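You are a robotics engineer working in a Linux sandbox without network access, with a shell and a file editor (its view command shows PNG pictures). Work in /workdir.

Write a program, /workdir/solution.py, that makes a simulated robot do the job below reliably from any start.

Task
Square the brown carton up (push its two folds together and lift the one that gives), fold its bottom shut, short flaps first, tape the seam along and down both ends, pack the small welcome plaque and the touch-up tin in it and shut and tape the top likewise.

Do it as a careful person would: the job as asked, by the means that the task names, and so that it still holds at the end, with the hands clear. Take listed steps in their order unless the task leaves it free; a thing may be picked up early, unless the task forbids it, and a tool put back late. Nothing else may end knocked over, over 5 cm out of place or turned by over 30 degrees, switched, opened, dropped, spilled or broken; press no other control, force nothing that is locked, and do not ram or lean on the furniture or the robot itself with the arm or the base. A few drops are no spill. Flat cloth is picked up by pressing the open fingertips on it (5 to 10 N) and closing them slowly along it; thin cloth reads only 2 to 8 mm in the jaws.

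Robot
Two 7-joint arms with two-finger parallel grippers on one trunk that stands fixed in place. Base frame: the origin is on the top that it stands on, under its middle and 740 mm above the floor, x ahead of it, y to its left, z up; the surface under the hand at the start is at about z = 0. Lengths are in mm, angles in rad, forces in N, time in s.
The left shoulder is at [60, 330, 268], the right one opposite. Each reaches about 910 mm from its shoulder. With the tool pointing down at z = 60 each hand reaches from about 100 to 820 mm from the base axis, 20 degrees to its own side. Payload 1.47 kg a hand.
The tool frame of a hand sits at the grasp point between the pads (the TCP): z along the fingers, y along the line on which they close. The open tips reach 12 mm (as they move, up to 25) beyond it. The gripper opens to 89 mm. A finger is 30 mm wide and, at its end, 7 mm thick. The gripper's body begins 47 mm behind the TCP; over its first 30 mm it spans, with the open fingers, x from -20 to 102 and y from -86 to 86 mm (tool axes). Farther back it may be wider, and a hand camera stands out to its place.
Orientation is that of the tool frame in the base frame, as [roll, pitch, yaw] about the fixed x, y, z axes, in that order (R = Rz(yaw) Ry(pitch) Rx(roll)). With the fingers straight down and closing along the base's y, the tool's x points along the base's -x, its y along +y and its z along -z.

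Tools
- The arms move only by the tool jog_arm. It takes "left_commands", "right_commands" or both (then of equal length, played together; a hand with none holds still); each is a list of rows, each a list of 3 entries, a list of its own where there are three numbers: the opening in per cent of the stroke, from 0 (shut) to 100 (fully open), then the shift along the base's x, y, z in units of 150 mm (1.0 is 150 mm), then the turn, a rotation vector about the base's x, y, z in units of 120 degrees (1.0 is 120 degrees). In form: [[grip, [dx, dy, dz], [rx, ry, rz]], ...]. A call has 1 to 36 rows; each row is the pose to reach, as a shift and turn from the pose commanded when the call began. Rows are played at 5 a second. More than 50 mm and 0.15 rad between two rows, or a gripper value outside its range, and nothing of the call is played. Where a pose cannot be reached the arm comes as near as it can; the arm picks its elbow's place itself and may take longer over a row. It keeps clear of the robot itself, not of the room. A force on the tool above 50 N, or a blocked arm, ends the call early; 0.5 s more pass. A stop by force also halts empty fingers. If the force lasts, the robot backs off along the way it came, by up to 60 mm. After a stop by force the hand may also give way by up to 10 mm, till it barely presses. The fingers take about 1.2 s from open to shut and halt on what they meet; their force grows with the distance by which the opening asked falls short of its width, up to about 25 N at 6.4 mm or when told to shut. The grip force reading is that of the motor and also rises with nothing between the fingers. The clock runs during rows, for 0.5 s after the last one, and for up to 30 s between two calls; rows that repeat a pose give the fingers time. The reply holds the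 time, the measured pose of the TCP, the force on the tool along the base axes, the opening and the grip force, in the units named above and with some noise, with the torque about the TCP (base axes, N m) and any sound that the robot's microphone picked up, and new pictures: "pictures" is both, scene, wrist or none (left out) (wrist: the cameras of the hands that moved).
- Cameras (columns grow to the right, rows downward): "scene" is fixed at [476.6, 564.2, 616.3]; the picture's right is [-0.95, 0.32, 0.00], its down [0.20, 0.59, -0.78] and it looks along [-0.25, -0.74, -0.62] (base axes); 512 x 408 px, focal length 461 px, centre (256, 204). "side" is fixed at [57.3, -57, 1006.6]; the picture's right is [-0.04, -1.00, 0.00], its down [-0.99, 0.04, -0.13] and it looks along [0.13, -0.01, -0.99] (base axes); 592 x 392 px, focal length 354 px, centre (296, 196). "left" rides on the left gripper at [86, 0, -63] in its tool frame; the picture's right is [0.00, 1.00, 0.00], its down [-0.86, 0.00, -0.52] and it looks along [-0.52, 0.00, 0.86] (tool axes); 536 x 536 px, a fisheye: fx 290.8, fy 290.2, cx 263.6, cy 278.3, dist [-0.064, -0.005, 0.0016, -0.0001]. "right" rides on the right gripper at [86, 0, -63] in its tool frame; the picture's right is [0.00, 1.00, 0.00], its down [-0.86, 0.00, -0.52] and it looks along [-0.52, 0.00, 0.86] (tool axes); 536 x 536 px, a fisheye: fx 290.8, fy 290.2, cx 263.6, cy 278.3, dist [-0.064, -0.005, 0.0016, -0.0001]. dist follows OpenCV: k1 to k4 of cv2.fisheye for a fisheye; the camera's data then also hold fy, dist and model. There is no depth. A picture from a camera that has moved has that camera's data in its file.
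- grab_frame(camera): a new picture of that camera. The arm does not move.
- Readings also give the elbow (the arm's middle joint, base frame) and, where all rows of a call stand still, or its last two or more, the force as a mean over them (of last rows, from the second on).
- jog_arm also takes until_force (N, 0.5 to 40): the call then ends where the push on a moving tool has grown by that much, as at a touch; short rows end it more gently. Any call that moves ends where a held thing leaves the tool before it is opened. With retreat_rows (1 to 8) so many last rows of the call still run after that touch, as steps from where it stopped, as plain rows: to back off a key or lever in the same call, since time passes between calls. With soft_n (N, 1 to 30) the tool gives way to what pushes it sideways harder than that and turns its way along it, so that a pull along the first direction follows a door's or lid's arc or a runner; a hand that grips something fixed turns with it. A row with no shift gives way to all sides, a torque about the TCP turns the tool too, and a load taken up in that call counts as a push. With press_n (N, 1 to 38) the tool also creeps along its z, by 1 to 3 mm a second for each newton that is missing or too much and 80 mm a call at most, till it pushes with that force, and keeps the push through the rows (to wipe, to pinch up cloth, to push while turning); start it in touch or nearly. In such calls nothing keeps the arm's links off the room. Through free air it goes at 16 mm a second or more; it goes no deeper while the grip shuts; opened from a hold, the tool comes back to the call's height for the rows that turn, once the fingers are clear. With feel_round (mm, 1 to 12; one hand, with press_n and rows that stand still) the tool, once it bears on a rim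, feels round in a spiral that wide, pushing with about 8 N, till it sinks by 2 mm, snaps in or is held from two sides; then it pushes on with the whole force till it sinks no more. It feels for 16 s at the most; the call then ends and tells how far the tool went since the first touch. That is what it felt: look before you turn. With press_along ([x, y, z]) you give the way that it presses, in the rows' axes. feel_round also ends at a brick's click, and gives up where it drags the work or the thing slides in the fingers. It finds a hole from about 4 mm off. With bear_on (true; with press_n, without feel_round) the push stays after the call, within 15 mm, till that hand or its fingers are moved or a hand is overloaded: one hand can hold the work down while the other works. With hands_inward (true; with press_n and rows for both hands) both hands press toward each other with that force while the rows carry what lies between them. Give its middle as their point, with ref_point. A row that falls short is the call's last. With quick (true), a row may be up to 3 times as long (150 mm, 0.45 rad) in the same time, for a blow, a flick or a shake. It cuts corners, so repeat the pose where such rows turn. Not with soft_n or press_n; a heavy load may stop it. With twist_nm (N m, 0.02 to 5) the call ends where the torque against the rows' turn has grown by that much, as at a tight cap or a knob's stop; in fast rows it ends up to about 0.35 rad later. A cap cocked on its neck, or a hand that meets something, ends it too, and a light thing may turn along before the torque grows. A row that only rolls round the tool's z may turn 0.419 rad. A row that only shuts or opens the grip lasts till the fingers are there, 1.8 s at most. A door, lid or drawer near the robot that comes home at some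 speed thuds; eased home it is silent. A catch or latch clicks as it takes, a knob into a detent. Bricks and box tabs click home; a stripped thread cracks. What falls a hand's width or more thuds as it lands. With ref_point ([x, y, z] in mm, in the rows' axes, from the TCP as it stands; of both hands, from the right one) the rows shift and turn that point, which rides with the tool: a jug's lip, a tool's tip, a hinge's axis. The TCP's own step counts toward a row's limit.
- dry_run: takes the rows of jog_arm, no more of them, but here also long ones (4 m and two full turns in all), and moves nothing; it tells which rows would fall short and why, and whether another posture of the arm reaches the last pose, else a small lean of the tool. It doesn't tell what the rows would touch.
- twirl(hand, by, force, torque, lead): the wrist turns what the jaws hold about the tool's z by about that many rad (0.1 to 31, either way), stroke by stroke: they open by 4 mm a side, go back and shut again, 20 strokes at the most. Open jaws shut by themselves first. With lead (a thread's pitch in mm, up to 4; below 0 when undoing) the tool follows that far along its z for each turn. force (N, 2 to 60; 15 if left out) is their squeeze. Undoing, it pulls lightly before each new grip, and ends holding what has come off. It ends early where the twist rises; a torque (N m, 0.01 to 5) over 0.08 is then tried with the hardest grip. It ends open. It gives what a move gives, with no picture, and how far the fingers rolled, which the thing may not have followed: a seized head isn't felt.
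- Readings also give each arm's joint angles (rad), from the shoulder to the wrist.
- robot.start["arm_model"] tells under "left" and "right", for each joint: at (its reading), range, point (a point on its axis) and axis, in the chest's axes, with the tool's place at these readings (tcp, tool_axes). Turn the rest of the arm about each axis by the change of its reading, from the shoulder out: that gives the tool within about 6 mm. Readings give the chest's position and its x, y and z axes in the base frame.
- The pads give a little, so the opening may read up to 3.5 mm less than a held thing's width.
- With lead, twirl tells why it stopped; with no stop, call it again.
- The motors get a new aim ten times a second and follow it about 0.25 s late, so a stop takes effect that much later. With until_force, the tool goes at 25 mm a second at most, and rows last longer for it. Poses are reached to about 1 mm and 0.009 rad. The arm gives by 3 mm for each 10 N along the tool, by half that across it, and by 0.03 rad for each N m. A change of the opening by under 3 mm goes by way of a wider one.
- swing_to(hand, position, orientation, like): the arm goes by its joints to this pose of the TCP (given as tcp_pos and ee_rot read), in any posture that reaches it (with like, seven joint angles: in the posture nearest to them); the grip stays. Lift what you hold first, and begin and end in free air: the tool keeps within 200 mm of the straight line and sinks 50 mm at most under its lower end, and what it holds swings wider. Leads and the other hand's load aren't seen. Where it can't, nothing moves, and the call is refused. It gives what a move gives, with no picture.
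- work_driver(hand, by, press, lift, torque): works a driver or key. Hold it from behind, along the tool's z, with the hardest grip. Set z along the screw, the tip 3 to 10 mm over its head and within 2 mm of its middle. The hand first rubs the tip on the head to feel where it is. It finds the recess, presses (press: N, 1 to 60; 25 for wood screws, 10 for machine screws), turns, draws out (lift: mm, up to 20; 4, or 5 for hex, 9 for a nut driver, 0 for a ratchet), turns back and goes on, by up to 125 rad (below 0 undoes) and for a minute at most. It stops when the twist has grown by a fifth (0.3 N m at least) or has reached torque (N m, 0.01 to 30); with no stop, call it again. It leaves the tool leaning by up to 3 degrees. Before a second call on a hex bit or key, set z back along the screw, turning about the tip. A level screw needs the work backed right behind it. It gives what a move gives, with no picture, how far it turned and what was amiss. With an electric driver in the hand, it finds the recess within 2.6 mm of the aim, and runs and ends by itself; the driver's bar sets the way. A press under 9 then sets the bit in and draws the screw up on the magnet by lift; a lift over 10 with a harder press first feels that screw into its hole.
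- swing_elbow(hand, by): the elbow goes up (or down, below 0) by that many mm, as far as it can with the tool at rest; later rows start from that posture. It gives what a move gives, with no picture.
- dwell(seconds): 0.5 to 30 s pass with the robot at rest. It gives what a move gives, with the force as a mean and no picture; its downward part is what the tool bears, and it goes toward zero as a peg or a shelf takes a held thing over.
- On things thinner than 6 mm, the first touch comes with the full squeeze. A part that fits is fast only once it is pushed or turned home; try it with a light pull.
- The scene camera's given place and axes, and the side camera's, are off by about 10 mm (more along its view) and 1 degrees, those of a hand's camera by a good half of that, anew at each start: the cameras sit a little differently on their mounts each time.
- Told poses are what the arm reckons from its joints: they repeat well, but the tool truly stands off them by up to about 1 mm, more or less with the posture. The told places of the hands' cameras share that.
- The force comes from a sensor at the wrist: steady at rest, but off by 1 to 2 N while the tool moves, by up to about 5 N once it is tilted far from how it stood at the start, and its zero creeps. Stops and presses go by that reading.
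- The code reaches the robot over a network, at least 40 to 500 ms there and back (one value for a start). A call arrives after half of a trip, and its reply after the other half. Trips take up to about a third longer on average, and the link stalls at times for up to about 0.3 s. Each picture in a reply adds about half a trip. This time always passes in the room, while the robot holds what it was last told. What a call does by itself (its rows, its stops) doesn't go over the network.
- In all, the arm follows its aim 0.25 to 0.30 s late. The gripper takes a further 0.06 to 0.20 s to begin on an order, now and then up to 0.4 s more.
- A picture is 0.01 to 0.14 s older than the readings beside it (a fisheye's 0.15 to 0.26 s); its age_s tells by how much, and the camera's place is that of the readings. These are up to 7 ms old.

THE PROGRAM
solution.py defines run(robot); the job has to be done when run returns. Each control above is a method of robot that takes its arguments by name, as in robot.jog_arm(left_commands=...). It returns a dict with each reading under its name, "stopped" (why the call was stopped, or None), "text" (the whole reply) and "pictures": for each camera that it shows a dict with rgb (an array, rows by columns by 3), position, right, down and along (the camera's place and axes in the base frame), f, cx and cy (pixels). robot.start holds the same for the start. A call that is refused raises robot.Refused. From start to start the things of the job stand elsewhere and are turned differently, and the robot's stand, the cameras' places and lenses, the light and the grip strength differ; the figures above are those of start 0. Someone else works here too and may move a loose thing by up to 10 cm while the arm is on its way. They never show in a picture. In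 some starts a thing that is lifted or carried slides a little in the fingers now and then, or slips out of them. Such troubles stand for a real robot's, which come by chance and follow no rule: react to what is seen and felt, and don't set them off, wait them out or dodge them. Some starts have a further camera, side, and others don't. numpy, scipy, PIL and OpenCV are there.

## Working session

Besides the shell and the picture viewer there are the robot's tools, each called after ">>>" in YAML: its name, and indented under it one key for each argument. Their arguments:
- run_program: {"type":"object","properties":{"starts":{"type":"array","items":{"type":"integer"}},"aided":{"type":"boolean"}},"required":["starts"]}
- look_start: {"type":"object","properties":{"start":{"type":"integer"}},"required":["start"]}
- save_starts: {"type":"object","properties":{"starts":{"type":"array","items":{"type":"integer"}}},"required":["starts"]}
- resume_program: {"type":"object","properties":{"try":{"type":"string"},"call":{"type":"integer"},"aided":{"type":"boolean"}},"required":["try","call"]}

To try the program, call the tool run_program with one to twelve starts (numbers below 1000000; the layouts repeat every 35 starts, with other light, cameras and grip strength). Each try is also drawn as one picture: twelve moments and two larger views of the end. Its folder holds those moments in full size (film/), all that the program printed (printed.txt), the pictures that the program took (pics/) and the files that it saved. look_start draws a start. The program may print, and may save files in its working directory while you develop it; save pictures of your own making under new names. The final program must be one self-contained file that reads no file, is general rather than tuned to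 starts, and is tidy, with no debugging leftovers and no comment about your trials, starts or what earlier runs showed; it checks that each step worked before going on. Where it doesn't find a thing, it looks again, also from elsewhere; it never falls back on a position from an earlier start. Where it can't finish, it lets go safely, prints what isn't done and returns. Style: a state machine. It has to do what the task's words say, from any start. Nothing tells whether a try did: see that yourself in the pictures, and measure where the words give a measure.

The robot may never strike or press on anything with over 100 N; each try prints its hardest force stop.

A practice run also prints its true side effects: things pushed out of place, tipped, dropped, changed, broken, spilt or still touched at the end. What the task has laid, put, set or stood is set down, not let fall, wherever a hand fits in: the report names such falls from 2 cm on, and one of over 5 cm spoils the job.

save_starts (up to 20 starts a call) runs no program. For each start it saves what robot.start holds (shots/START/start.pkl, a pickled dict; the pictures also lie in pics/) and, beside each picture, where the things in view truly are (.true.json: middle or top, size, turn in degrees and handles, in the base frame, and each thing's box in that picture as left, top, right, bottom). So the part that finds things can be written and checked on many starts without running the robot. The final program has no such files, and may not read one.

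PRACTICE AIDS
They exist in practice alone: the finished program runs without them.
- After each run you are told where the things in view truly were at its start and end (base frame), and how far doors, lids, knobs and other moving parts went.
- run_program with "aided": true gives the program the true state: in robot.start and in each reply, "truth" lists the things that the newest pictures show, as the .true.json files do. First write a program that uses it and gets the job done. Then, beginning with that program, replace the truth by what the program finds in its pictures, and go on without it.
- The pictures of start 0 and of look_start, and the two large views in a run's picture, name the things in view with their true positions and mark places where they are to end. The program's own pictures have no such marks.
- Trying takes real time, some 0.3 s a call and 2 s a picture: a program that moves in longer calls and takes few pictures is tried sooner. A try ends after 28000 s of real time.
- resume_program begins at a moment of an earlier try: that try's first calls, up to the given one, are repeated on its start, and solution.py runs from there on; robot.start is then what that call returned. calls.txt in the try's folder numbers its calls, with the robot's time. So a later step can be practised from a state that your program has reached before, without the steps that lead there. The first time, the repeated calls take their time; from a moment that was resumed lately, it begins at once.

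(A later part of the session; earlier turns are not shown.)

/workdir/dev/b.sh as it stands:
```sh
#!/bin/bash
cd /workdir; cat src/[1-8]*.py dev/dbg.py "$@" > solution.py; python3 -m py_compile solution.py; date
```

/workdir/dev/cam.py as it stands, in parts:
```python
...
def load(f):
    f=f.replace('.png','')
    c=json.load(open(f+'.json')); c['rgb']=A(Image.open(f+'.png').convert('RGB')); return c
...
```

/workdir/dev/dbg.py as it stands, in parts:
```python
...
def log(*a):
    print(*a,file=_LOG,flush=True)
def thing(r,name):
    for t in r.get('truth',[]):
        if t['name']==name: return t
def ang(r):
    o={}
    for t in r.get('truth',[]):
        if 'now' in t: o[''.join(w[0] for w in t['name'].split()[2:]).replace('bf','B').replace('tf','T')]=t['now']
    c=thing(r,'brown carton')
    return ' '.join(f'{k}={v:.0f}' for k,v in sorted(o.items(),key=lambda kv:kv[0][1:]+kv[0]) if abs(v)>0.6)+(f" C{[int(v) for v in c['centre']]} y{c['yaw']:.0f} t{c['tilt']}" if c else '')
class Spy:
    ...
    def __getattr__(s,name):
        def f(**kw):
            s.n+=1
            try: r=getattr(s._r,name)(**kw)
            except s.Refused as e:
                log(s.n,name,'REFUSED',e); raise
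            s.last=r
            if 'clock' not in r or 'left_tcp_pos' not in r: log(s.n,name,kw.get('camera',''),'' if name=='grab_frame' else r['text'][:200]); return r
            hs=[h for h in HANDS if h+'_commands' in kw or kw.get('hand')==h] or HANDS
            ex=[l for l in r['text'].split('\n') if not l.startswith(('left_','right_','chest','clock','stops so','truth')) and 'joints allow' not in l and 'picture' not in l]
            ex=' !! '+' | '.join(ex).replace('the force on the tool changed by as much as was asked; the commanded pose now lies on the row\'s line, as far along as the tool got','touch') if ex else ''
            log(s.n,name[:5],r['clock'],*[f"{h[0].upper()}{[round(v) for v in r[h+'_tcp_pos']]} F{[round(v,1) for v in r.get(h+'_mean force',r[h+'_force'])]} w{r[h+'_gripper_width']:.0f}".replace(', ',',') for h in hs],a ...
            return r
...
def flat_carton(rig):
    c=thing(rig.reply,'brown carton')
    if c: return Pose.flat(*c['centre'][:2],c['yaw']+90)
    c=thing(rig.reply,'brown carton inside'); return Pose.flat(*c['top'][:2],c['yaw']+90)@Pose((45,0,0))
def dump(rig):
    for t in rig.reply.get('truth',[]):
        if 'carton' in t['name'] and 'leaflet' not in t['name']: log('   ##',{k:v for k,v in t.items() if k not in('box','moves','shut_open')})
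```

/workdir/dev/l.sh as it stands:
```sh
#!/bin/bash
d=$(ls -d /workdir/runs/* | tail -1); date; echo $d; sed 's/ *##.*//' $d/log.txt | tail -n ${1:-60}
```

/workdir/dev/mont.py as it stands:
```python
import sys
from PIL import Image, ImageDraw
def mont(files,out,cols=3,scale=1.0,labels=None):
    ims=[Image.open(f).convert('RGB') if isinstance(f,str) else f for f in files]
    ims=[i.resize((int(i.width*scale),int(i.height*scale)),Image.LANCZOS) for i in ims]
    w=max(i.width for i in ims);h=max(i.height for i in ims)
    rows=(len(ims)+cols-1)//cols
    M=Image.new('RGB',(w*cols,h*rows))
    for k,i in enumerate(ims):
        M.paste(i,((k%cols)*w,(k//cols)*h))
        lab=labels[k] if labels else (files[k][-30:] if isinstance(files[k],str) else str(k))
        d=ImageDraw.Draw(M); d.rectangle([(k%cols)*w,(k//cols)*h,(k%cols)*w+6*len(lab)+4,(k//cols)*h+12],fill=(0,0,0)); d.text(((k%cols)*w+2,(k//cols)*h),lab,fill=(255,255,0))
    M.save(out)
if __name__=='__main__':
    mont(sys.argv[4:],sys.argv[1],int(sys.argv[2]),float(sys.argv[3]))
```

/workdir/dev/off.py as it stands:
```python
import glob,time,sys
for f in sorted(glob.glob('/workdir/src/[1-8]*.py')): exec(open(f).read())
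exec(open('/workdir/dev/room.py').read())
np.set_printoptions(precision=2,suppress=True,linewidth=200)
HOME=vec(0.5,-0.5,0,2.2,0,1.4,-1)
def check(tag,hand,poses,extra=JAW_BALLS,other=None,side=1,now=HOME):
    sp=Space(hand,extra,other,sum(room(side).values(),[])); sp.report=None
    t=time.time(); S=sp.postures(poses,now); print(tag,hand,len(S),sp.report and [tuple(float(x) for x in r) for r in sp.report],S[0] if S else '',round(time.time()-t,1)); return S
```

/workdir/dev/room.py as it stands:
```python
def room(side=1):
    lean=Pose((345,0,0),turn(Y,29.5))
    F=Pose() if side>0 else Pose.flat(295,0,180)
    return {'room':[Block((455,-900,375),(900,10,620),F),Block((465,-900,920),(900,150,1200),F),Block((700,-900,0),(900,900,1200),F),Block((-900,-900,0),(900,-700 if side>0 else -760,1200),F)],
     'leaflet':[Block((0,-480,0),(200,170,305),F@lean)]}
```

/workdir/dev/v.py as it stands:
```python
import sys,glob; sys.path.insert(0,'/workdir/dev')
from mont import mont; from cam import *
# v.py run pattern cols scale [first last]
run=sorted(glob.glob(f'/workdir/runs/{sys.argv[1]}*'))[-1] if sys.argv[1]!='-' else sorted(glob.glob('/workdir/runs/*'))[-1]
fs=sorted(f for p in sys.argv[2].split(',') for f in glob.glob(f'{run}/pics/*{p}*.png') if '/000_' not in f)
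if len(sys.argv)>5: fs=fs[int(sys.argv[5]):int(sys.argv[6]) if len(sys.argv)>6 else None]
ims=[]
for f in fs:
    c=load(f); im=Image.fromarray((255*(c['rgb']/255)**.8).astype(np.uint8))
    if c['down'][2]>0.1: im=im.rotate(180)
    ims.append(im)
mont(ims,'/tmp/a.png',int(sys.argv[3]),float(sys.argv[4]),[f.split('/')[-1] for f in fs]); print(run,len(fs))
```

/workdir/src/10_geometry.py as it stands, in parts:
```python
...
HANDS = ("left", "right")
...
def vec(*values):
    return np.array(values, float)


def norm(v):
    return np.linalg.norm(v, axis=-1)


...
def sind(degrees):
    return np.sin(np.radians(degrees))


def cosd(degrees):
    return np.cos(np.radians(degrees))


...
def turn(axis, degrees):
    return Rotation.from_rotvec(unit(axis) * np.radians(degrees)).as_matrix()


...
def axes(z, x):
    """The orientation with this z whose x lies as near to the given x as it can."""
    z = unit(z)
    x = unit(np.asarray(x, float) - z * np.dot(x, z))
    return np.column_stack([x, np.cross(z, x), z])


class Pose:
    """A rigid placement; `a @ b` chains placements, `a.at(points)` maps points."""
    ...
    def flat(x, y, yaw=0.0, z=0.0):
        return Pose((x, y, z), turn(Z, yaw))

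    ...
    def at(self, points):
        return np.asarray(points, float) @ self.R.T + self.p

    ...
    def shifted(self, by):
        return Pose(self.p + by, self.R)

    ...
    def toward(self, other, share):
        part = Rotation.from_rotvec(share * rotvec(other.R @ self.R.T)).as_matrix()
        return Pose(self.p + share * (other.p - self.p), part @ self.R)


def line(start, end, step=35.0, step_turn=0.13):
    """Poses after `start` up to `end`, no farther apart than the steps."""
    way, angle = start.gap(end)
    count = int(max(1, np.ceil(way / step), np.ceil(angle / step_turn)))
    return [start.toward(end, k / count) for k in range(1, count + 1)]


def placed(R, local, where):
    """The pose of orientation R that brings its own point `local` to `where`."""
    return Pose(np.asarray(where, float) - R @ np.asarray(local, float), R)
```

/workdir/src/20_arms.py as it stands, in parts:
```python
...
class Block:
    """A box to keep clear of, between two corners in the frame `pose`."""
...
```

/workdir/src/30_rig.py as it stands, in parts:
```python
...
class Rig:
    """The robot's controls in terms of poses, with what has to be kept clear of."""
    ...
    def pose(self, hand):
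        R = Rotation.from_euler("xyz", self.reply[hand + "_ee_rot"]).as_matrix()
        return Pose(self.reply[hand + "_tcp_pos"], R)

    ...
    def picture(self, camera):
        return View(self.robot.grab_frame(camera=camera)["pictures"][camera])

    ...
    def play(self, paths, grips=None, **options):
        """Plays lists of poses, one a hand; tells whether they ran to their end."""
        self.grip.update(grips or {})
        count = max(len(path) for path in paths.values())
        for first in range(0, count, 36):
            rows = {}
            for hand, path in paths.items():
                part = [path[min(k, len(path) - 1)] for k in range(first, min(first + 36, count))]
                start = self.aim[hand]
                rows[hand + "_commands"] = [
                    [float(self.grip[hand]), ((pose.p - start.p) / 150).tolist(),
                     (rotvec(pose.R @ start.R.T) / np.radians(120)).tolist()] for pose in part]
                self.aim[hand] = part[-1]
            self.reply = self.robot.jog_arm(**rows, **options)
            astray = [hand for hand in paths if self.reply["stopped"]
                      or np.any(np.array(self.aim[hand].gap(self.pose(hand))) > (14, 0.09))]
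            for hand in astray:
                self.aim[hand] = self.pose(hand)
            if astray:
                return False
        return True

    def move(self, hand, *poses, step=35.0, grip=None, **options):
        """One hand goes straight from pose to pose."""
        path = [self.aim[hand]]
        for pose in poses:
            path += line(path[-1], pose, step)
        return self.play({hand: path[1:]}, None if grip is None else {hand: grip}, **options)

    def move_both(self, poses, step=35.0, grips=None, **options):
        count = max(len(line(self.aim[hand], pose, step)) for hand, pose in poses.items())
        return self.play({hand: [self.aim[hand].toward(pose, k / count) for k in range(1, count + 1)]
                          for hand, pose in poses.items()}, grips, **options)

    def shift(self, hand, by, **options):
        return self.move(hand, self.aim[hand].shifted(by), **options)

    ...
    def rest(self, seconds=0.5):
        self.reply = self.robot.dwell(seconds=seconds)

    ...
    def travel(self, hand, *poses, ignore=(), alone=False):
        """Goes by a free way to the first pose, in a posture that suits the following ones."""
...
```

```bash
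cd /workdir && dev/l.sh 45| grep . | sed -E 's/(dwell [0-9.]+) L[^R]*/\1 /'; python3 dev/v.py - scene,right 2 1.4
```

```text
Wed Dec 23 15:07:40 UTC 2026
/workdir/runs/018_start26
1 jog_a 59.6 L[231,204,75] F[-0.5,0.2,0.3] w0 bw=103 lw=77 rw=77 C[218,63,3] y-90 t1
[ 20.9  -22.96 186.84] 79.26775864801786
2 swing 61.7 L[526,375,290] F[0.1,0.2,0.4] w0 bw=103 lw=77 rw=77 C[218,63,4] y-90 t1
3 swing 64.0 L[480,221,480] F[-0.4,0.4,0.0] w0 bw=103 lw=77 rw=77 C[218,63,4] y-90 t1
4 swing 66.2 L[330,330,330] F[-0.2,0.0,0.2] w0 bw=103 lw=77 rw=77 C[218,63,4] y-90 t1
5 jog_a 70.4 R[204,12,152] F[0.3,-1.3,1.2] w90 lB=3 lT=2 bw=123 lw=57 rw=57 C[243,182,2] y-103 t0
6 dwell 71.7 R[204,12,151] F[0.5,-2.2,1.5] w90 lB=3 lT=2 bw=124 lw=56 rw=56 C[244,183,2] y-103 t0
7 jog_a 74.3 R[203,-42,171] F[-0.4,-0.2,-1.0] w88 lB=2 lT=1 bw=147 lw=33 rw=33 C[244,183,2] y-103 t0
8 dwell 75.6 R[203,-43,171] F[-0.5,0.1,-0.8] w88 lB=2 lT=1 bw=147 lw=33 rw=33 C[244,183,2] y-103 t0
9 jog_a 78.2 R[203,-102,171] F[-0.4,0.0,-0.7] w88 lB=2 lT=1 bw=147 lw=33 rw=33 C[244,183,2] y-103 t0
10 dwell 79.5 R[203,-102,171] F[-0.4,0.1,-0.8] w88 lB=2 lT=1 bw=147 lw=33 rw=33 C[244,183,2] y-103 t0
11 jog_a 82.3 R[203,-157,150] F[-0.6,0.2,-0.7] w88 lB=2 lT=1 bw=147 lw=33 rw=33 C[244,183,2] y-103 t0
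12 dwell 83.5 R[203,-157,150] F[-0.5,0.1,-0.6] w88 lB=2 lT=1 bw=147 lw=33 rw=33 C[244,183,2] y-103 t0
13 jog_a 91.6 R[203,41,131] F[-0.4,-0.2,-0.8] w88 lB=2 lT=1 bw=147 lw=33 rw=33 C[244,183,2] y-103 t0
14 jog_a 92.6 R[204,42,130] F[-0.6,0.2,-0.9] w88 lB=2 lT=1 bw=147 lw=33 rw=33 C[244,183,2] y-103 t0  !! right hand out of reach, approached as far as the arm can: row 1 (row 1: joint 1 at its end (1 is at the shoulder); short by 8.0 mm and 0.0 rad)
15 dwell 93.9 R[204,42,130] F[-0.4,0.1,-0.8] w88 lB=2 lT=1 bw=147 lw=33 rw=33 C[244,183,2] y-103 t0
16 jog_a 95.0 R[205,43,129] F[-0.4,0.1,-0.8] w88 lB=2 lT=1 bw=147 lw=33 rw=33 C[244,183,2] y-103 t0  !! right hand out of reach, approached as far as the arm can: row 1 (row 1: joint 1 at its end (1 is at the shoulder); short by 8.0 mm and 0.0 rad)
17 dwell 96.2 R[205,43,129] F[-0.5,0.1,-0.8] w88 lB=2 lT=1 bw=147 lw=33 rw=33 C[244,183,2] y-103 t0
18 jog_a 99.2 R[202,-38,173] F[-0.3,0.0,-0.7] w88 lB=2 lT=1 bw=147 lw=33 rw=33 C[244,183,2] y-103 t0
19 dwell 100.5 R[202,-38,172] F[-0.3,0.2,-0.7] w88 lB=2 lT=1 bw=147 lw=33 rw=33 C[244,183,2] y-103 t0
20 jog_a 103.1 R[202,-102,173] F[-0.5,-0.1,-0.9] w88 lB=2 lT=1 bw=147 lw=33 rw=33 C[244,183,2] y-103 t0
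21 dwell 104.3 R[202,-101,173] F[-0.3,0.1,-0.7] w88 lB=2 lT=1 bw=147 lw=33 rw=33 C[244,183,2] y-103 t0
22 jog_a 112.4 R[202,35,137] F[-0.3,0.2,-0.8] w88 lB=2 lT=1 bw=147 lw=33 rw=33 C[244,183,2] y-103 t0
23 jog_a 113.6 R[203,43,130] F[-0.3,0.1,-0.8] w88 lB=2 lT=1 bw=147 lw=33 rw=33 C[244,183,2] y-103 t0  !! right hand out of reach, approached as far as the arm can: row 2 (row 2: joint 1 at its end (1 is at the shoulder); short by 13.0 mm and 0.0 rad)
24 dwell 114.9 R[203,43,130] F[-0.4,0.1,-0.8] w88 lB=2 lT=1 bw=147 lw=33 rw=33 C[244,183,2] y-103 t0
25 jog_a 116.0 R[203,43,129] F[-0.3,0.1,-0.6] w88 lB=2 lT=1 bw=147 lw=33 rw=33 C[244,183,2] y-103 t0  !! right hand out of reach, approached as far as the arm can: row 1 (row 1: joint 1 at its end (1 is at the shoulder); short by 11.0 mm and 0.0 rad)
26 dwell 117.4 R[203,43,129] F[-0.3,0.1,-0.8] w88 lB=2 lT=1 bw=147 lw=33 rw=33 C[244,183,2] y-103 t0
27 jog_a 118.3 R[204,45,129] F[-0.4,0.1,-1.1] w88 lB=2 lT=1 bw=147 lw=33 rw=33 C[244,183,2] y-103 t0  !! right hand out of reach, approached as far as the arm can: row 1 (row 1: joint 1 at its end (1 is at the shoulder); short by 9.0 mm and 0.017 rad)
28 dwell 119.6 R[204,45,129] F[-0.3,0.2,-0.8] w88 lB=2 lT=1 bw=147 lw=33 rw=33 C[244,183,2] y-103 t0
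29 jog_a 122.6 R[203,-43,173] F[-0.5,0.0,-0.6] w88 lB=2 lT=1 bw=147 lw=33 rw=33 C[244,183,2] y-103 t0
30 dwell 123.8 R[203,-43,173] F[-0.4,0.2,-0.8] w88 lB=2 lT=1 bw=147 lw=33 rw=33 C[244,183,2] y-103 t0
31 jog_a 126.5 R[203,-72,203] F[-0.3,0.3,-0.7] w88 lB=2 lT=1 bw=147 lw=33 rw=33 C[244,183,2] y-103 t0
32 jog_a 129.7 R[202,-133,203] F[-0.7,0.5,-0.7] w88 lB=2 lT=1 bw=147 lw=33 rw=33 C[244,183,2] y-103 t0
33 dwell 133.4 R[203,-133,203] F[-0.5,0.3,-0.8] w88 lB=2 lT=1 bw=147 lw=33 rw=33 C[244,183,2] y-103 t0
34 dwell 154.2 R[203,-133,203] F[-0.5,0.3,-0.9] w88 lB=2 lT=1 bw=147 lw=33 rw=33 C[244,183,2] y-103 t0
35 grab_frame scene 
36 swing 160.0 R[61,-131,392] F[-1.3,0.0,-1.3] w88 lB=2 lT=1 bw=147 lw=33 C[244,183,2] y-103 t0
37 swing 162.7 R[256,-147,337] F[-1.0,0.3,-1.3] w88 lB=2 lT=1 bw=147 lw=33 C[244,183,2] y-103 t0
38 swing 164.7 R[332,37,313] F[-0.2,-0.3,-0.5] w88 lB=2 lT=1 bw=147 lw=33 C[244,183,2] y-103 t0
39 swing 166.6 R[170,271,390] F[0.1,-0.8,-0.2] w88 lB=2 lT=1 bw=147 lw=33 C[244,183,2] y-103 t0
40 swing 168.6 R[285,40,315] F[0.6,-0.7,0.2] w88 lB=2 lT=1 bw=147 lw=33 C[244,183,2] y-103 t0
41 swing 170.9 R[382,-65,237] F[0.4,-1.6,0.3] w88 lB=2 lT=1 bw=147 lw=33 C[244,183,2] y-103 t0
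42 grab_frame right 
/workdir/runs/018_start26 3
```

View /tmp/a.png

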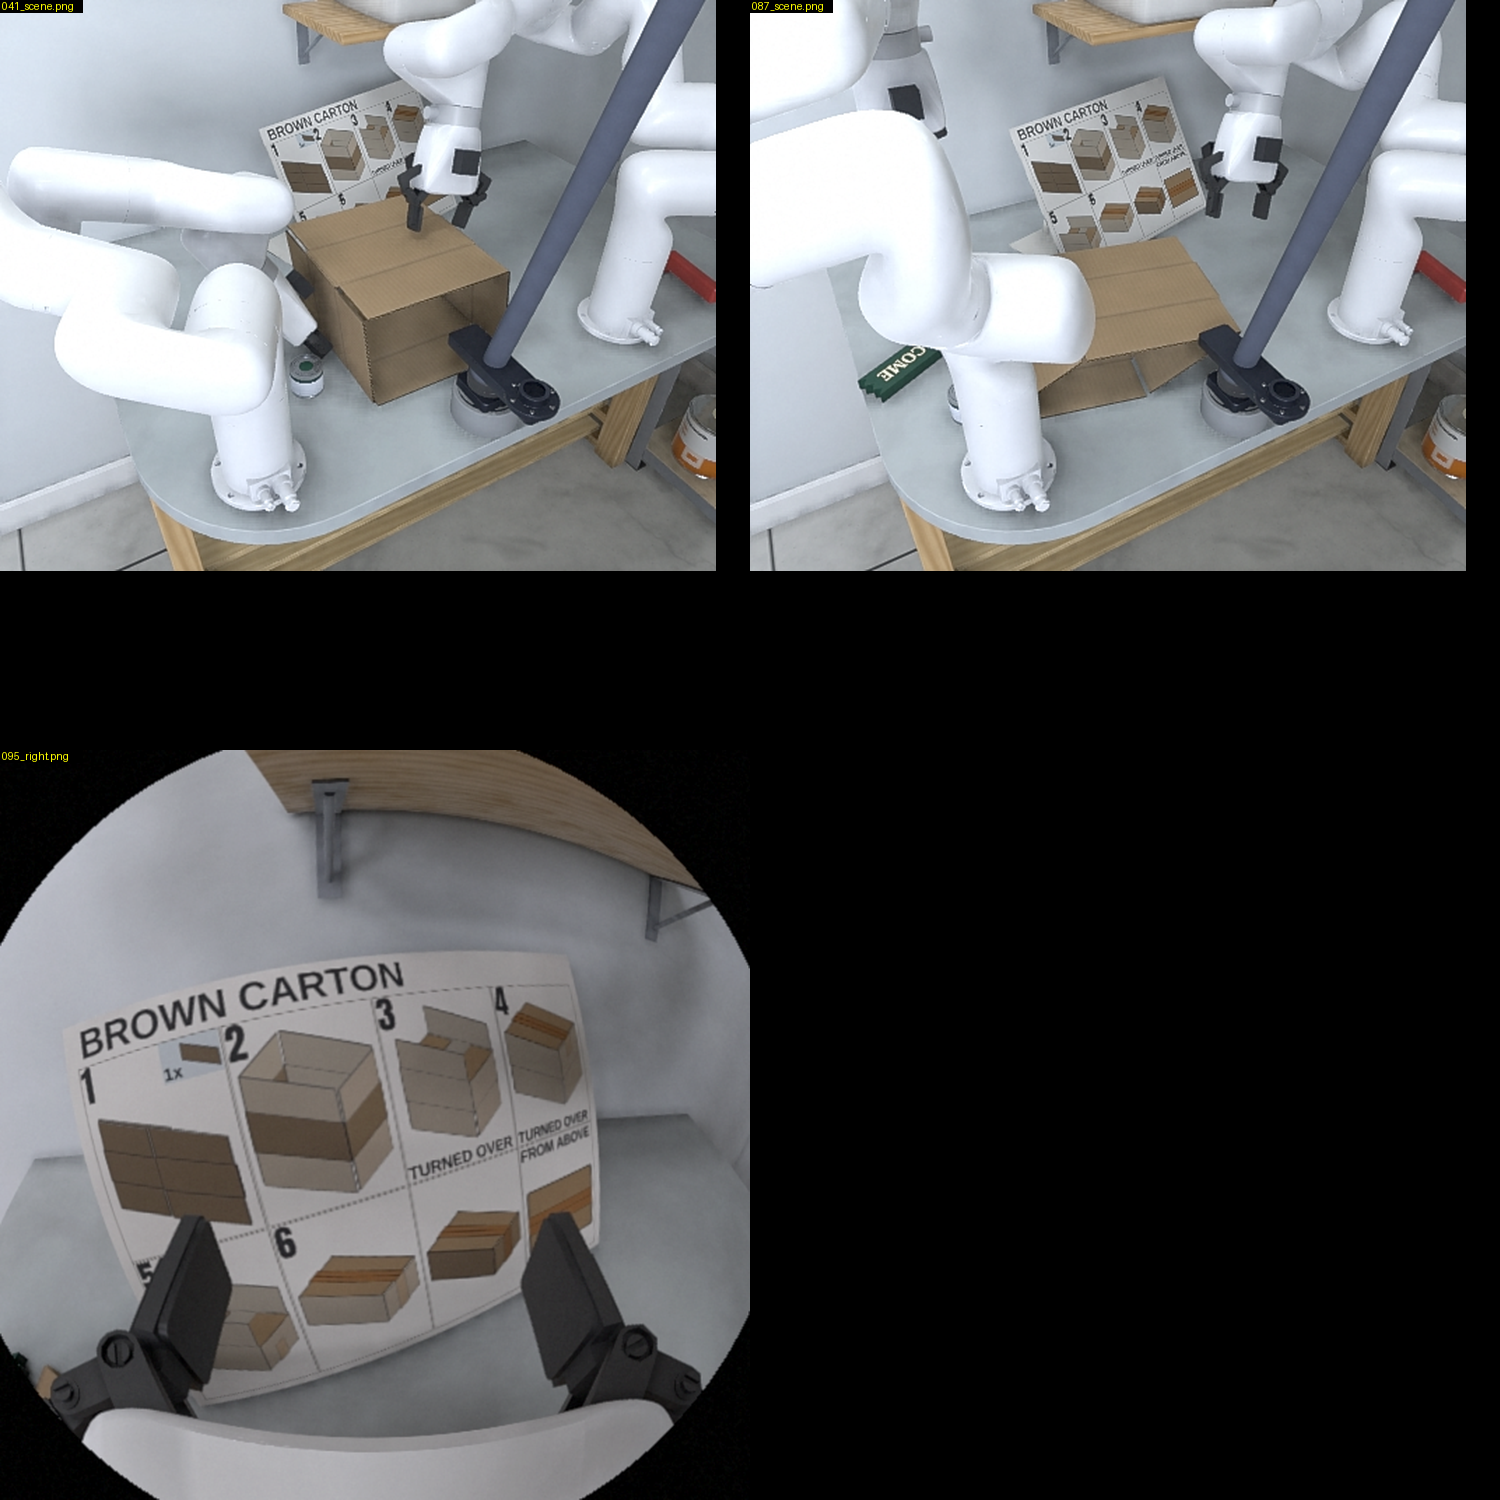

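```bash
cd /workdir && python3 - <<'EOF'
s=open('dev/dbg.py').read()
s=s.replace("""    c=thing(r,'brown carton')
    return ' '.join(""","""    w=[o.pop(k) if k!='bw' else 180-o.pop(k) for k in ('lw','rw','bw') if k in o]
    c=thing(r,'brown carton')
    return (f'W={w[0]:.0f} ' if w else '')+' '.join(""").replace("if abs(v)>0.6","if abs(v)>2.5")
s=s.replace("""ex=' !! '+' | '.join(ex).replace(""","""ex=' !! '+' | '.join(ex).replace('out of reach, approached as far as the arm can','OOR').replace(' (1 is at the shoulder)','').replace(""")
open('dev/dbg.py','w').write(s)
EOF
cat > dev/e3.py <<'EOF'
def run(robot):
    rig=Rig(Spy(robot)); L,Rr=HANDS; rig.blocks=room(); rig.blocks['low']=[Block((-100,-900,-10),(900,900,50))]
    C=flat_carton(rig); rig.grip[L]=0
    R=turn(Y,15)@axes([0,sind(15),-cosd(15)],X)
    TIP=np.array([(x,y,25) for x in(-15,15) for y in(-6,6)])
    def left(t,z,y=120):
        P=placed(turn(Y,15)@axes([0,-sind(t),-cosd(t)],Y),(-15,0,25),(0,y,0))
        return C@P.shifted(Z*(z-P.at(TIP)[:,2].min()))
    def right(y,z): return C@placed(R,(0,44.4,12),(0,y,z))
    rig.travel(L,left(0,80,132),left(0,1),left(37,1),left(37,60,260),ignore=['low'])
    rig.travel(Rr,right(-305,80),right(-305,5),right(-240,125),right(-90,180),right(20,60),ignore=['low'],alone=True)
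    rig.move_both({L:left(0,1.5,132),Rr:right(-305,6)}); rig.move(L,left(0,1.5))
    y0=-289; rig.move(Rr,right(y0,6),step=4)
    def fold(t,lift=3):
        d=vec(0,-240-170*cosd(t),170*sind(t)); d*=1-np.interp(t,(2,4,12,20,30,45,90),(0,12,12,9,5,3,0))/norm(d)
        d=turn(X,-min(lift,(t-2)/2))@d
        return right(y0+410+d[1],d[2])
    def over(t): return right(-124-170*cosd(t)+18*cosd(t)/max(sind(t),.4),170*sind(t)-13)
    for T in ((2.5,3,3.5,4,6,8),range(10,21,2),range(23,42,3),range(44,84,3),(86,89,92,95,98,101,104)):
        rig.play({Rr:[fold(t,np.interp(t,(80,104),(3,0))) for t in T],L:[left(max(0,t-40)*.57,1.5) for t in T]})
    rig.move(Rr,over(106),step=3)
    rig.move(L,left(37,60,260))
    t0=106
    for T in (125,145):
        rig.move(Rr,*[over(t) for t in np.linspace(t0,T,8)],step=12); t0=T; rig.rest()
    rig.picture('scene')
    for T in (125,105,90,75):
        rig.move(Rr,*[over(t).shifted(Z*np.interp(t,(90,125),(8,0))) for t in np.linspace(t0,T,8)],step=12); t0=T; rig.rest()
    rig.shift(Rr,(0,-30,30),step=5); rig.rest(10)
    rig.picture('scene')
EOF
dev/b.sh dev/room.py dev/e3.py
```

```text
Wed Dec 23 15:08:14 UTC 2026
```

>>> resume_program:
  try: "017_start26"
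  call: 15
  aided: true

```text
start 26: the program crashed; ended at 56 s after 13 calls; force stops 1, the hardest at 57 N; side effects: carton right is still touched; carton left is still touched; picture: runs/019_start26/film.png
truly, at the start (base frame, mm): brown carton middle [162.0, -36.0, 2.0], turned -107.0 degrees; small welcome plaque middle [323.0, 339.0, 10.0], turned 109.0 degrees; brown carton inside top [119.0, -23.0, 89.0], turned -107.0 degrees; touch-up tin middle [169.0, 210.0, 23.0], turned 101.0 degrees; carton leaflet middle [552.0, -96.0, 133.0], turned -73.0 degrees; brown carton left top flap middle [258.0, -29.0, 9.0], turned to 0.0 degrees (shut 90.0, open 0.0); brown carton front top flap middle [251.0, -63.0, 2.0], turned to 0.0 degrees (shut 90.0, open 0.0); brown carton left wall middle [172.0, -2.0, 9.0], turned to 2.0 degrees (shut 90.0, open 0.0); brown carton back top flap middle [201.0, -226.0, 12.0], turned to 0.0 degrees (shut 90.0, open 0.0); brown carton left bottom flap middle [86.0, 24.0, 9.0], turned to 0.0 degrees (shut 90.0, open 0.0); brown carton front bottom flap middle [72.0, -8.0, 2.0], turned to 0.0 degrees (shut 90.0, open 0.0); brown carton back wall middle [112.0, -198.0, 12.0], turned to 178.0 degrees (shut 90.0, open 0.0)
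truly, at the end (base frame, mm): small welcome plaque middle [323.0, 339.0, 10.0], turned 109.0 degrees; brown carton inside top [172.0, 70.0, 123.0], turned -90.0 degrees; touch-up tin middle [169.0, 210.0, 23.0], turned 101.0 degrees; brown carton back wall middle [217.0, -115.0, 105.0], turned to 177.9 degrees (shut 90.0, open 0.0); brown carton left wall middle [217.0, 77.0, 36.0], turned to 2.1 degrees (shut 90.0, open 0.0); brown carton back top flap middle [311.0, -115.0, 105.0], turned to 0.0 degrees (shut 90.0, open 0.0); brown carton left top flap middle [307.0, 78.0, 36.0], turned to 0.0 degrees (shut 90.0, open 0.0); brown carton left bottom flap middle [127.0, 77.0, 36.0], turned to 0.0 degrees (shut 90.0, open 0.0); brown carton back bottom flap middle [124.0, -116.0, 105.0], turned to 0.0 degrees (shut 90.0, open 0.0); brown carton front top flap middle [311.0, 42.0, 41.0], turned to 0.1 degrees (shut 90.0, open 0.0); brown carton front bottom flap middle [123.0, 42.0, 40.0], turned to 0.0 degrees (shut 90.0, open 0.0); carton leaflet middle [552.0, -96.0, 133.0], turned -73.0 degrees; red tape gun middle [153.0, -525.0, 29.0], turned -12.0 degrees
truly, parts that move: brown carton left top flap turns from 90 (shut) to 0 (open) degrees: 0 at the start, 0 to 0 on the way, 0 at the end; brown carton front top flap turns from 90 (shut) to 0 (open) degrees: 0 at the start, 0 to 0.1 on the way, 0.1 at the end; brown carton left wall turns from 90 (shut) to 0 (open) degrees: 2 at the start, 2 to 2.1 on the way, 2.1 at the end; brown carton back top flap turns from 90 (shut) to 0 (open) degrees: 0 at the start, 0 to 0 on the way, 0 at the end; brown carton left bottom flap turns from 90 (shut) to 0 (open) degrees: 0 at the start, 0 to 0 on the way, 0 at the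 end; brown carton front bottom flap turns from 90 (shut) to 0 (open) degrees: 0 at the start, 0 to 0 on the way, 0 at the end; brown carton back wall turns from 90 (shut) to 0 (open) degrees: 178 at the start, 177.9 to 178 on the way, 177.9 at the end; brown carton right top flap turns from 90 (shut) to 0 (open) degrees: -0 at the start, -0 to -0 on the way, 0 at the end
Traceback (most recent call last):
  File "solution.py", line 498, in run
    rig.play({Rr:[fold(t,np.interp(t,(80,104),(3,0))) for t in T],L:[left(max(0,t-40)*.57,1.5) for t in T]})
    ~~~~~~~~^^^^^^^^^^^^^^^^^^^^^^^^^^^^^^^^^^^^^^^^^^^^^^^^^^^^^^^^^^^^^^^^^^^^^^^^^^^^^^^^^^^^^^^^^^^^^^^^
  File "solution.py", line 358, in play
    self.reply = self.robot.jog_arm(**rows, **options)
                 ~~~~~~~~~~~~~~~~~~^^^^^^^^^^^^^^^^^^^
  File "solution.py", line 456, in f
    try: r=getattr(s._r,name)(**kw)
           ~~~~~~~~~~~~~~~~~~^^^^^^
Refused: row 1 steps farther than a row can; nothing moved
```

```bash
cd /workdir && dev/l.sh 45| grep . | sed -E 's/(dwell [0-9.]+) L[^R]*/\1 /'
```

```text
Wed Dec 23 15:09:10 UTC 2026
/workdir/runs/019_start26
1 swing 34.6 L[394,49,308] F[-0.5,-0.3,-0.3] w0 W=2
2 swing 36.8 L[224,166,106] F[-0.2,0.0,0.1] w0 W=2
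3 swing 39.1 R[192,-53,256] F[0.2,-1.1,-0.4] w88 W=2
4 swing 41.4 R[306,-42,362] F[0.4,-1.8,-0.3] w88 W=2
5 swing 44.0 R[224,-247,102] F[-0.5,0.0,-0.9] w88 W=2
6 jog_a 45.4 L[225,165,27] F[-0.1,0.0,0.2] w0 R[224,-246,28] F[-1.0,0.4,-0.5] w88 W=2
7 jog_a 46.5 L[224,154,27] F[-0.2,0.0,0.2] w0 W=2
8 jog_a 48.1 R[224,-230,28] F[-0.5,-1.9,-0.9] w89 W=2
9 jog_a 50.1 L[224,161,27] F[-0.1,18.1,3.2] w0 R[223,-220,65] F[-0.4,-19.0,0.6] w89 W=2
10 jog_a 52.1 L[223,163,27] F[0.1,21.0,3.5] w0 R[223,-213,99] F[-0.2,-23.2,3.1] w89 W=2
11 jog_a 54.3 L[222,170,27] F[-1.0,36.1,5.9] w0 R[225,-190,154] F[0.1,-41.5,12.5] w89 W=2
12 jog_a 55.5 L[223,171,27] F[-0.3,3.4,0.7] w0 R[225,-189,159] F[-0.2,-3.9,0.8] w89 W=2   !! stopped in row 2 (left hand): the force on the tool passed its limit at 57 N (the readings are from after the stop); the commanded pose is now the measured one
13 jog_arm REFUSED row 1 steps farther than a row can; nothing moved
```

```bash
cd /workdir && python3 - <<'EOF'
s=open('src/30_rig.py').read()
s=s.replace('''        count = max(len(path) for path in paths.values())
        for first''','''        lead = max(len(line(self.aim[hand], path[0], 45, 0.145)) for hand, path in paths.items())
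        paths = {hand: [self.aim[hand].toward(path[0], k / lead) for k in range(1, lead)] + path
                 for hand, path in paths.items()}
        count = max(len(path) for path in paths.values())
        for first''')
open('src/30_rig.py','w').write(s)
EOF
cat > dev/e3.py <<'EOF'
def run(robot):
    rig=Rig(Spy(robot)); L,Rr=HANDS; rig.blocks=room(); rig.blocks['low']=[Block((-100,-900,-10),(900,900,50))]
    C=flat_carton(rig); rig.grip[L]=0
    R=turn(X,20)@turn(Y,12)@axes(-Z,X)
    TIP=np.array([(x,y,25) for x in(-15,15) for y in(-6,6)])
    def left(t,z,y=120):
        P=placed(turn(Y,10)@axes([0,-sind(t),-cosd(t)],Y),(-15,0,25),(0,y,0))
        return C@P.shifted(Z*(z-P.at(TIP)[:,2].min()))
    EDGE=(13,44.4,12)
    def right(y,z): return C@placed(R,EDGE,(0,y,z))
    rig.move_both({L:left(4,8,132),Rr:right(-305,12)})
    rig.move_both({L:left(4,-2.5,132),Rr:right(-305,0)},step=3); rig.rest()
    zl=rig.pose(L).at(TIP)[:,2].min(); zr=rig.pose(Rr).at(EDGE)[2]-2.4; log('z',zl,zr)
    rig.move_both({L:left(4,zl+.7,132),Rr:right(-305,zr+10.5)})
    y0=-289; rig.move_both({L:left(4,zl+.7),Rr:right(y0,zr+10.5)},step=4)
    def fold(t,lift=3):
        d=vec(0,-240-170*cosd(t),170*sind(t)); d*=1-np.interp(t,(2,2.5,12,20,30,45,90),(0,14,14,9,5,3,0))/norm(d)
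        d=turn(X,-min(lift,(t-2)/5))@d
        return right(y0+410+d[1],d[2]+zr+4.5)
    def over(t): return right(-122-170*cosd(t),170*sind(t)+np.interp(t,(100,140),(5,8)))
    for T in ((2.1,2.2,2.3,2.4,2.5),(3,),(3.5,4),(5,6),range(8,21,2),range(23,42,3),range(44,84,3),(86,89,92,95,98,101,104)):
        rig.play({Rr:[fold(t,np.interp(t,(80,104),(2,0))) for t in T],L:[left(4+max(0,t-40)*.52,zl+.7) for t in T]})
        if T[0]==8 and 'W=2 ' in ang(rig.reply): return
    rig.move(Rr,over(107).shifted(-2*Z),step=3); rig.picture('right')
    rig.move(L,left(37,3,135),step=4);rig.move(L,left(37,60,260))
    t0=107
    for T in (125,145):
        rig.move(Rr,*[over(t) for t in np.linspace(t0,T,8)],step=12); t0=T; rig.rest()
    rig.picture('right')
    for T in (125,105,90,75):
        rig.move(Rr,*[over(t).shifted(Z*np.interp(t,(90,125),(3,0))) for t in np.linspace(t0,T,8)],step=12); t0=T; rig.rest()
    rig.shift(Rr,(0,-30,30),step=5); rig.rest(10)
    rig.picture('scene')
EOF
dev/b.sh dev/room.py dev/e3.py
```

```text
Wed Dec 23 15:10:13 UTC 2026
```

>>> resume_program:
  try: "019_start26"
  call: 20
  aided: true

```text
start 26: the program ran to its end; ended at 109 s after 33 calls; force stops 0; side effects: none; picture: runs/020_start26/film.png
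truly, at the start (base frame, mm): brown carton middle [162.0, -36.0, 2.0], turned -107.0 degrees; small welcome plaque middle [323.0, 339.0, 10.0], turned 109.0 degrees; brown carton inside top [119.0, -23.0, 89.0], turned -107.0 degrees; touch-up tin middle [169.0, 210.0, 23.0], turned 101.0 degrees; carton leaflet middle [552.0, -96.0, 133.0], turned -73.0 degrees; brown carton left top flap middle [258.0, -29.0, 9.0], turned to 0.0 degrees (shut 90.0, open 0.0); brown carton front top flap middle [251.0, -63.0, 2.0], turned to 0.0 degrees (shut 90.0, open 0.0); brown carton left wall middle [172.0, -2.0, 9.0], turned to 2.0 degrees (shut 90.0, open 0.0); brown carton back top flap middle [201.0, -226.0, 12.0], turned to 0.0 degrees (shut 90.0, open 0.0); brown carton left bottom flap middle [86.0, 24.0, 9.0], turned to 0.0 degrees (shut 90.0, open 0.0); brown carton front bottom flap middle [72.0, -8.0, 2.0], turned to 0.0 degrees (shut 90.0, open 0.0); brown carton back wall middle [112.0, -198.0, 12.0], turned to 178.0 degrees (shut 90.0, open 0.0)
truly, at the end (base frame, mm): brown carton middle [221.0, 37.0, 2.0], turned -90.0 degrees; small welcome plaque middle [323.0, 339.0, 10.0], turned 109.0 degrees; brown carton inside top [176.0, 37.0, 89.0], turned -90.0 degrees; touch-up tin middle [169.0, 235.0, 23.0], turned 101.0 degrees; brown carton left wall middle [221.0, 155.0, 89.0], turned to 87.1 degrees (shut 90.0, open 0.0); brown carton right wall middle [221.0, -89.0, 89.0], turned to 87.1 degrees (shut 90.0, open 0.0); brown carton right bottom flap middle [131.0, -89.0, 88.0], turned to -0.0 degrees (shut 90.0, open 0.0); brown carton left bottom flap middle [131.0, 154.0, 89.0], turned to 1.3 degrees (shut 90.0, open 0.0); brown carton left top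 flap middle [311.0, 155.0, 89.0], turned to 0.0 degrees (shut 90.0, open 0.0); brown carton back wall middle [221.0, 29.0, 175.0], turned to 92.9 degrees (shut 90.0, open 0.0); brown carton right top flap middle [311.0, -89.0, 88.0], turned to 0.0 degrees (shut 90.0, open 0.0); brown carton back bottom flap middle [127.0, 29.0, 175.0], turned to 0.1 degrees (shut 90.0, open 0.0); brown carton back top flap middle [315.0, 29.0, 175.0], turned to 0.0 degrees (shut 90.0, open 0.0); brown carton front bottom flap middle [127.0, 37.0, 2.0], turned to 0.2 degrees (shut 90.0, open 0.0); brown carton front top flap middle [315.0, 37.0, 2.0], turned to 0.2 degrees (shut 90.0, open 0.0); carton leaflet middle [552.0, -96.0, 133.0], turned -73.0 degrees
truly, parts that move: brown carton left top flap turns from 90 (shut) to 0 (open) degrees: 0 at the start, 0 to 0 on the way, 0 at the end; brown carton front top flap turns from 90 (shut) to 0 (open) degrees: 0 at the start, 0 to 0.2 on the way, 0.2 at the end; brown carton left wall turns from 90 (shut) to 0 (open) degrees: 2 at the start, 2 to 135 on the way, 87.1 at the end; brown carton back top flap turns from 90 (shut) to 0 (open) degrees: 0 at the start, 0 to 0 on the way, 0 at the end; brown carton left bottom flap turns from 90 (shut) to 0 (open) degrees: 0 at the start, 0 to 2 on the way, 1.3 at the end; brown carton front bottom flap turns from 90 (shut) to 0 (open) degrees: 0 at the start, 0 to 0.2 on the way, 0.2 at the end; brown carton back wall turns from 90 (shut) to 0 (open) degrees: 178 at the start, 45 to 178 on the way, 92.9 at the end; brown carton back bottom flap turns from 90 (shut) to 0 (open) degrees: 0 at the start, 0 to 0.1 on the way, 0.1 at the end
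```

```bash
cd /workdir && dev/l.sh 45| grep . | sed -E 's/(dwell [0-9.]+) L[^R]*/\1 /'
```

```text
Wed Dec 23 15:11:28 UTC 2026
/workdir/runs/020_start26
1 jog_a 46.9 L[222,166,35] F[-0.3,0.3,0.4] w0 R[208,-249,41] F[-0.3,-0.1,-0.5] w88 W=2  C[218,18,2] y-90 t0
2 jog_a 48.5 L[222,166,26] F[-0.7,0.4,5.0] w0 R[208,-250,30] F[-1.6,-1.3,3.1] w89 W=2  C[218,18,2] y-90 t0
3 dwell 49.8 R[208,-250,30] F[-1.4,-1.3,3.0] w89 W=2  C[218,18,2] y-90 t0
z -0.9988330555025264 -0.7396226181621173
4 jog_a 50.8 L[222,166,26] F[-0.4,-0.1,0.2] w0 R[209,-250,39] F[-0.2,0.0,-0.6] w88 W=2  C[218,18,2] y-90 t0
5 jog_a 52.4 L[222,155,26] F[-0.3,0.8,0.2] w0 R[208,-234,39] F[-0.5,-0.8,-0.8] w88 W=2  C[218,18,2] y-90 t0
6 jog_a 54.2 L[222,161,26] F[0.0,15.1,2.9] w0 R[211,-226,41] F[0.0,-17.2,-0.8] w89 W=3  C[218,25,2] y-90 t0
7 jog_a 55.2 L[222,161,26] F[0.0,15.3,3.1] w0 R[211,-225,43] F[-0.2,-15.8,-0.6] w89 W=4  C[218,25,2] y-90 t0
8 jog_a 56.5 L[222,161,26] F[0.0,15.3,3.2] w0 R[211,-225,47] F[0.1,-16.7,-0.3] w89 W=5  C[218,25,2] y-90 t0
9 jog_a 57.7 L[222,161,26] F[0.0,15.3,3.0] w0 R[211,-224,56] F[-0.3,-15.9,0.6] w89 W=8  C[218,25,2] y-90 t0
10 jog_a 59.9 L[222,158,26] F[-0.4,8.7,1.0] w0 R[210,-214,104] F[-0.3,-7.5,0.5] w89 W=25  C[218,21,2] y-90 t0
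11 jog_a 62.1 L[222,156,26] F[-0.5,3.6,0.2] w0 R[208,-185,157] F[-0.2,-3.2,-0.2] w89 W=44  C[218,18,4] y-90 t1
12 jog_a 65.8 L[221,162,29] F[-0.3,1.2,-1.5] w0 R[208,-79,210] F[0.0,-1.4,-0.3] w89 W=87  C[219,17,12] y-90 t2
13 jog_a 68.0 L[219,164,29] F[-0.7,0.5,-0.6] w0 R[208,-22,199] F[-0.6,-0.9,1.6] w89 W=109  C[217,17,11] y-90 t4
14 jog_a 69.4 R[209,-18,197] F[-0.3,-2.0,3.0] w89 W=111  C[218,17,11] y-90 t4
15 grab_frame right 
16 jog_a 71.4 L[220,180,32] F[-0.5,0.0,0.1] w0 W=107  C[218,17,2] y-90 t0
17 jog_a 73.1 L[219,305,89] F[-0.4,0.1,0.3] w0 W=107  C[218,17,2] y-90 t0
18 jog_a 75.5 R[208,31,176] F[-0.9,-0.1,0.9] w88 W=124  C[217,19,2] y-90 t0
19 dwell 76.7 R[208,31,176] F[-0.7,0.2,0.9] w88 W=124  C[217,19,2] y-90 t0
20 jog_a 79.1 R[212,68,141] F[1.4,-18.9,18.8] w88 W=135  C[223,43,2] y-89 t0
21 dwell 80.4 R[213,69,140] F[1.8,-18.2,18.2] w87 W=135  C[224,43,2] y-89 t0
22 grab_frame right 
23 jog_a 83.2 R[208,31,176] F[-0.7,-0.5,-0.8] w88 W=119  C[220,37,2] y-90 t0
24 dwell 84.4 R[209,31,176] F[-0.5,-0.3,-0.7] w88 W=119  C[220,37,2] y-90 t0
25 jog_a 86.8 R[208,-23,201] F[-0.5,-0.3,-0.7] w88 W=99  C[221,37,2] y-90 t0
26 dwell 88.0 R[209,-23,201] F[-0.5,-0.3,-0.6] w88 W=99  C[221,37,2] y-90 t0
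27 jog_a 90.5 R[208,-66,208] F[-0.2,0.1,-0.8] w88 W=87  C[221,37,2] y-90 t0
28 dwell 91.8 R[208,-66,208] F[-0.4,0.0,-0.7] w88 W=87  C[221,37,2] y-90 t0
29 jog_a 94.2 R[208,-111,202] F[0.0,-0.2,-0.8] w88 W=87  C[221,37,2] y-90 t0
30 dwell 95.5 R[208,-111,202] F[-0.3,-0.0,-0.8] w88 W=87  C[221,37,2] y-90 t0
31 jog_a 98.1 R[208,-141,232] F[-0.2,-0.1,-0.7] w88 W=87  C[221,37,2] y-90 t0
32 dwell 108.9 R[208,-141,232] F[-0.2,-0.0,-0.8] w88 W=87  C[221,37,2] y-90 t0
33 grab_frame scene 
```

```bash
cd /workdir && cat > /tmp/o.py <<'EOF'
exec(open('/workdir/dev/off.py').read())
import json,glob
from PIL import Image,ImageDraw
im=Image.new('RGB',(1300,900),'white'); d=ImageDraw.Draw(im)
P=lambda p:(520-p[1],780-p[0])
for x in range(-100,800,100): d.line([P((x,520)),P((x,-780))],fill='#ddd'); d.text(P((x,515)),str(x),fill='black')
for y in range(-700,600,100): d.line([P((-120,y)),P((780,y))],fill='#ddd'); d.text(P((-100,y)),str(y),fill='black')
T={}
for s in range(35):
    T[s]={}
    for f in glob.glob(f'shots/{s}/pics/*.true.json'):
        for t in json.load(open(f))['things']: T[s][t['name']]=t
    if s in(16,27): continue
    for n,c in (('carton leaflet','blue'),('small welcome plaque','green'),('touch-up tin','gray'),('red tape gun','red')):
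        t=T[s].get(n)
        if not t: print(s,'no',n); continue
        F=Pose.flat(*t['centre'][:2],t['yaw']); a,b=t['size'][0]/2,t['size'][1]/2
        if n=='touch-up tin': p=P(F.p); d.ellipse([p[0]-25,p[1]-25,p[0]+25,p[1]+25],outline=c)
        else: d.polygon([P(F.at((i*a,j*b,0))) for i,j in((1,1),(1,-1),(-1,-1),(-1,1))],outline=c)
        d.text(P(F.p),str(s),fill=c)
    t=T[s]['brown carton inside']; F=Pose.flat(*t['top'][:2],t['yaw']+90)@Pose((45,0,0))
    d.polygon([P(F.at((x,y,0))) for x,y in((136,120),(-136,120),(-136,-290),(136,-290))],outline='orange')
for y in (330,-330,0): p=P((60 if y else 0,y)); d.ellipse([p[0]-55,p[1]-55,p[0]+55,p[1]+55],outline='black',width=3)
im.save('/tmp/a.png'); import pickle; pickle.dump(T,open('dev/truth.pkl','wb'))
EOF
python3 /tmp/o.py
```

```text
1 no red tape gun
2 no red tape gun
3 no red tape gun
6 no red tape gun
7 no red tape gun
10 no red tape gun
11 no red tape gun
17 no red tape gun
18 no red tape gun
19 no red tape gun
22 no red tape gun
24 no red tape gun
26 no red tape gun
28 no red tape gun
29 no red tape gun
31 no red tape gun
32 no red tape gun
33 no red tape gun
```

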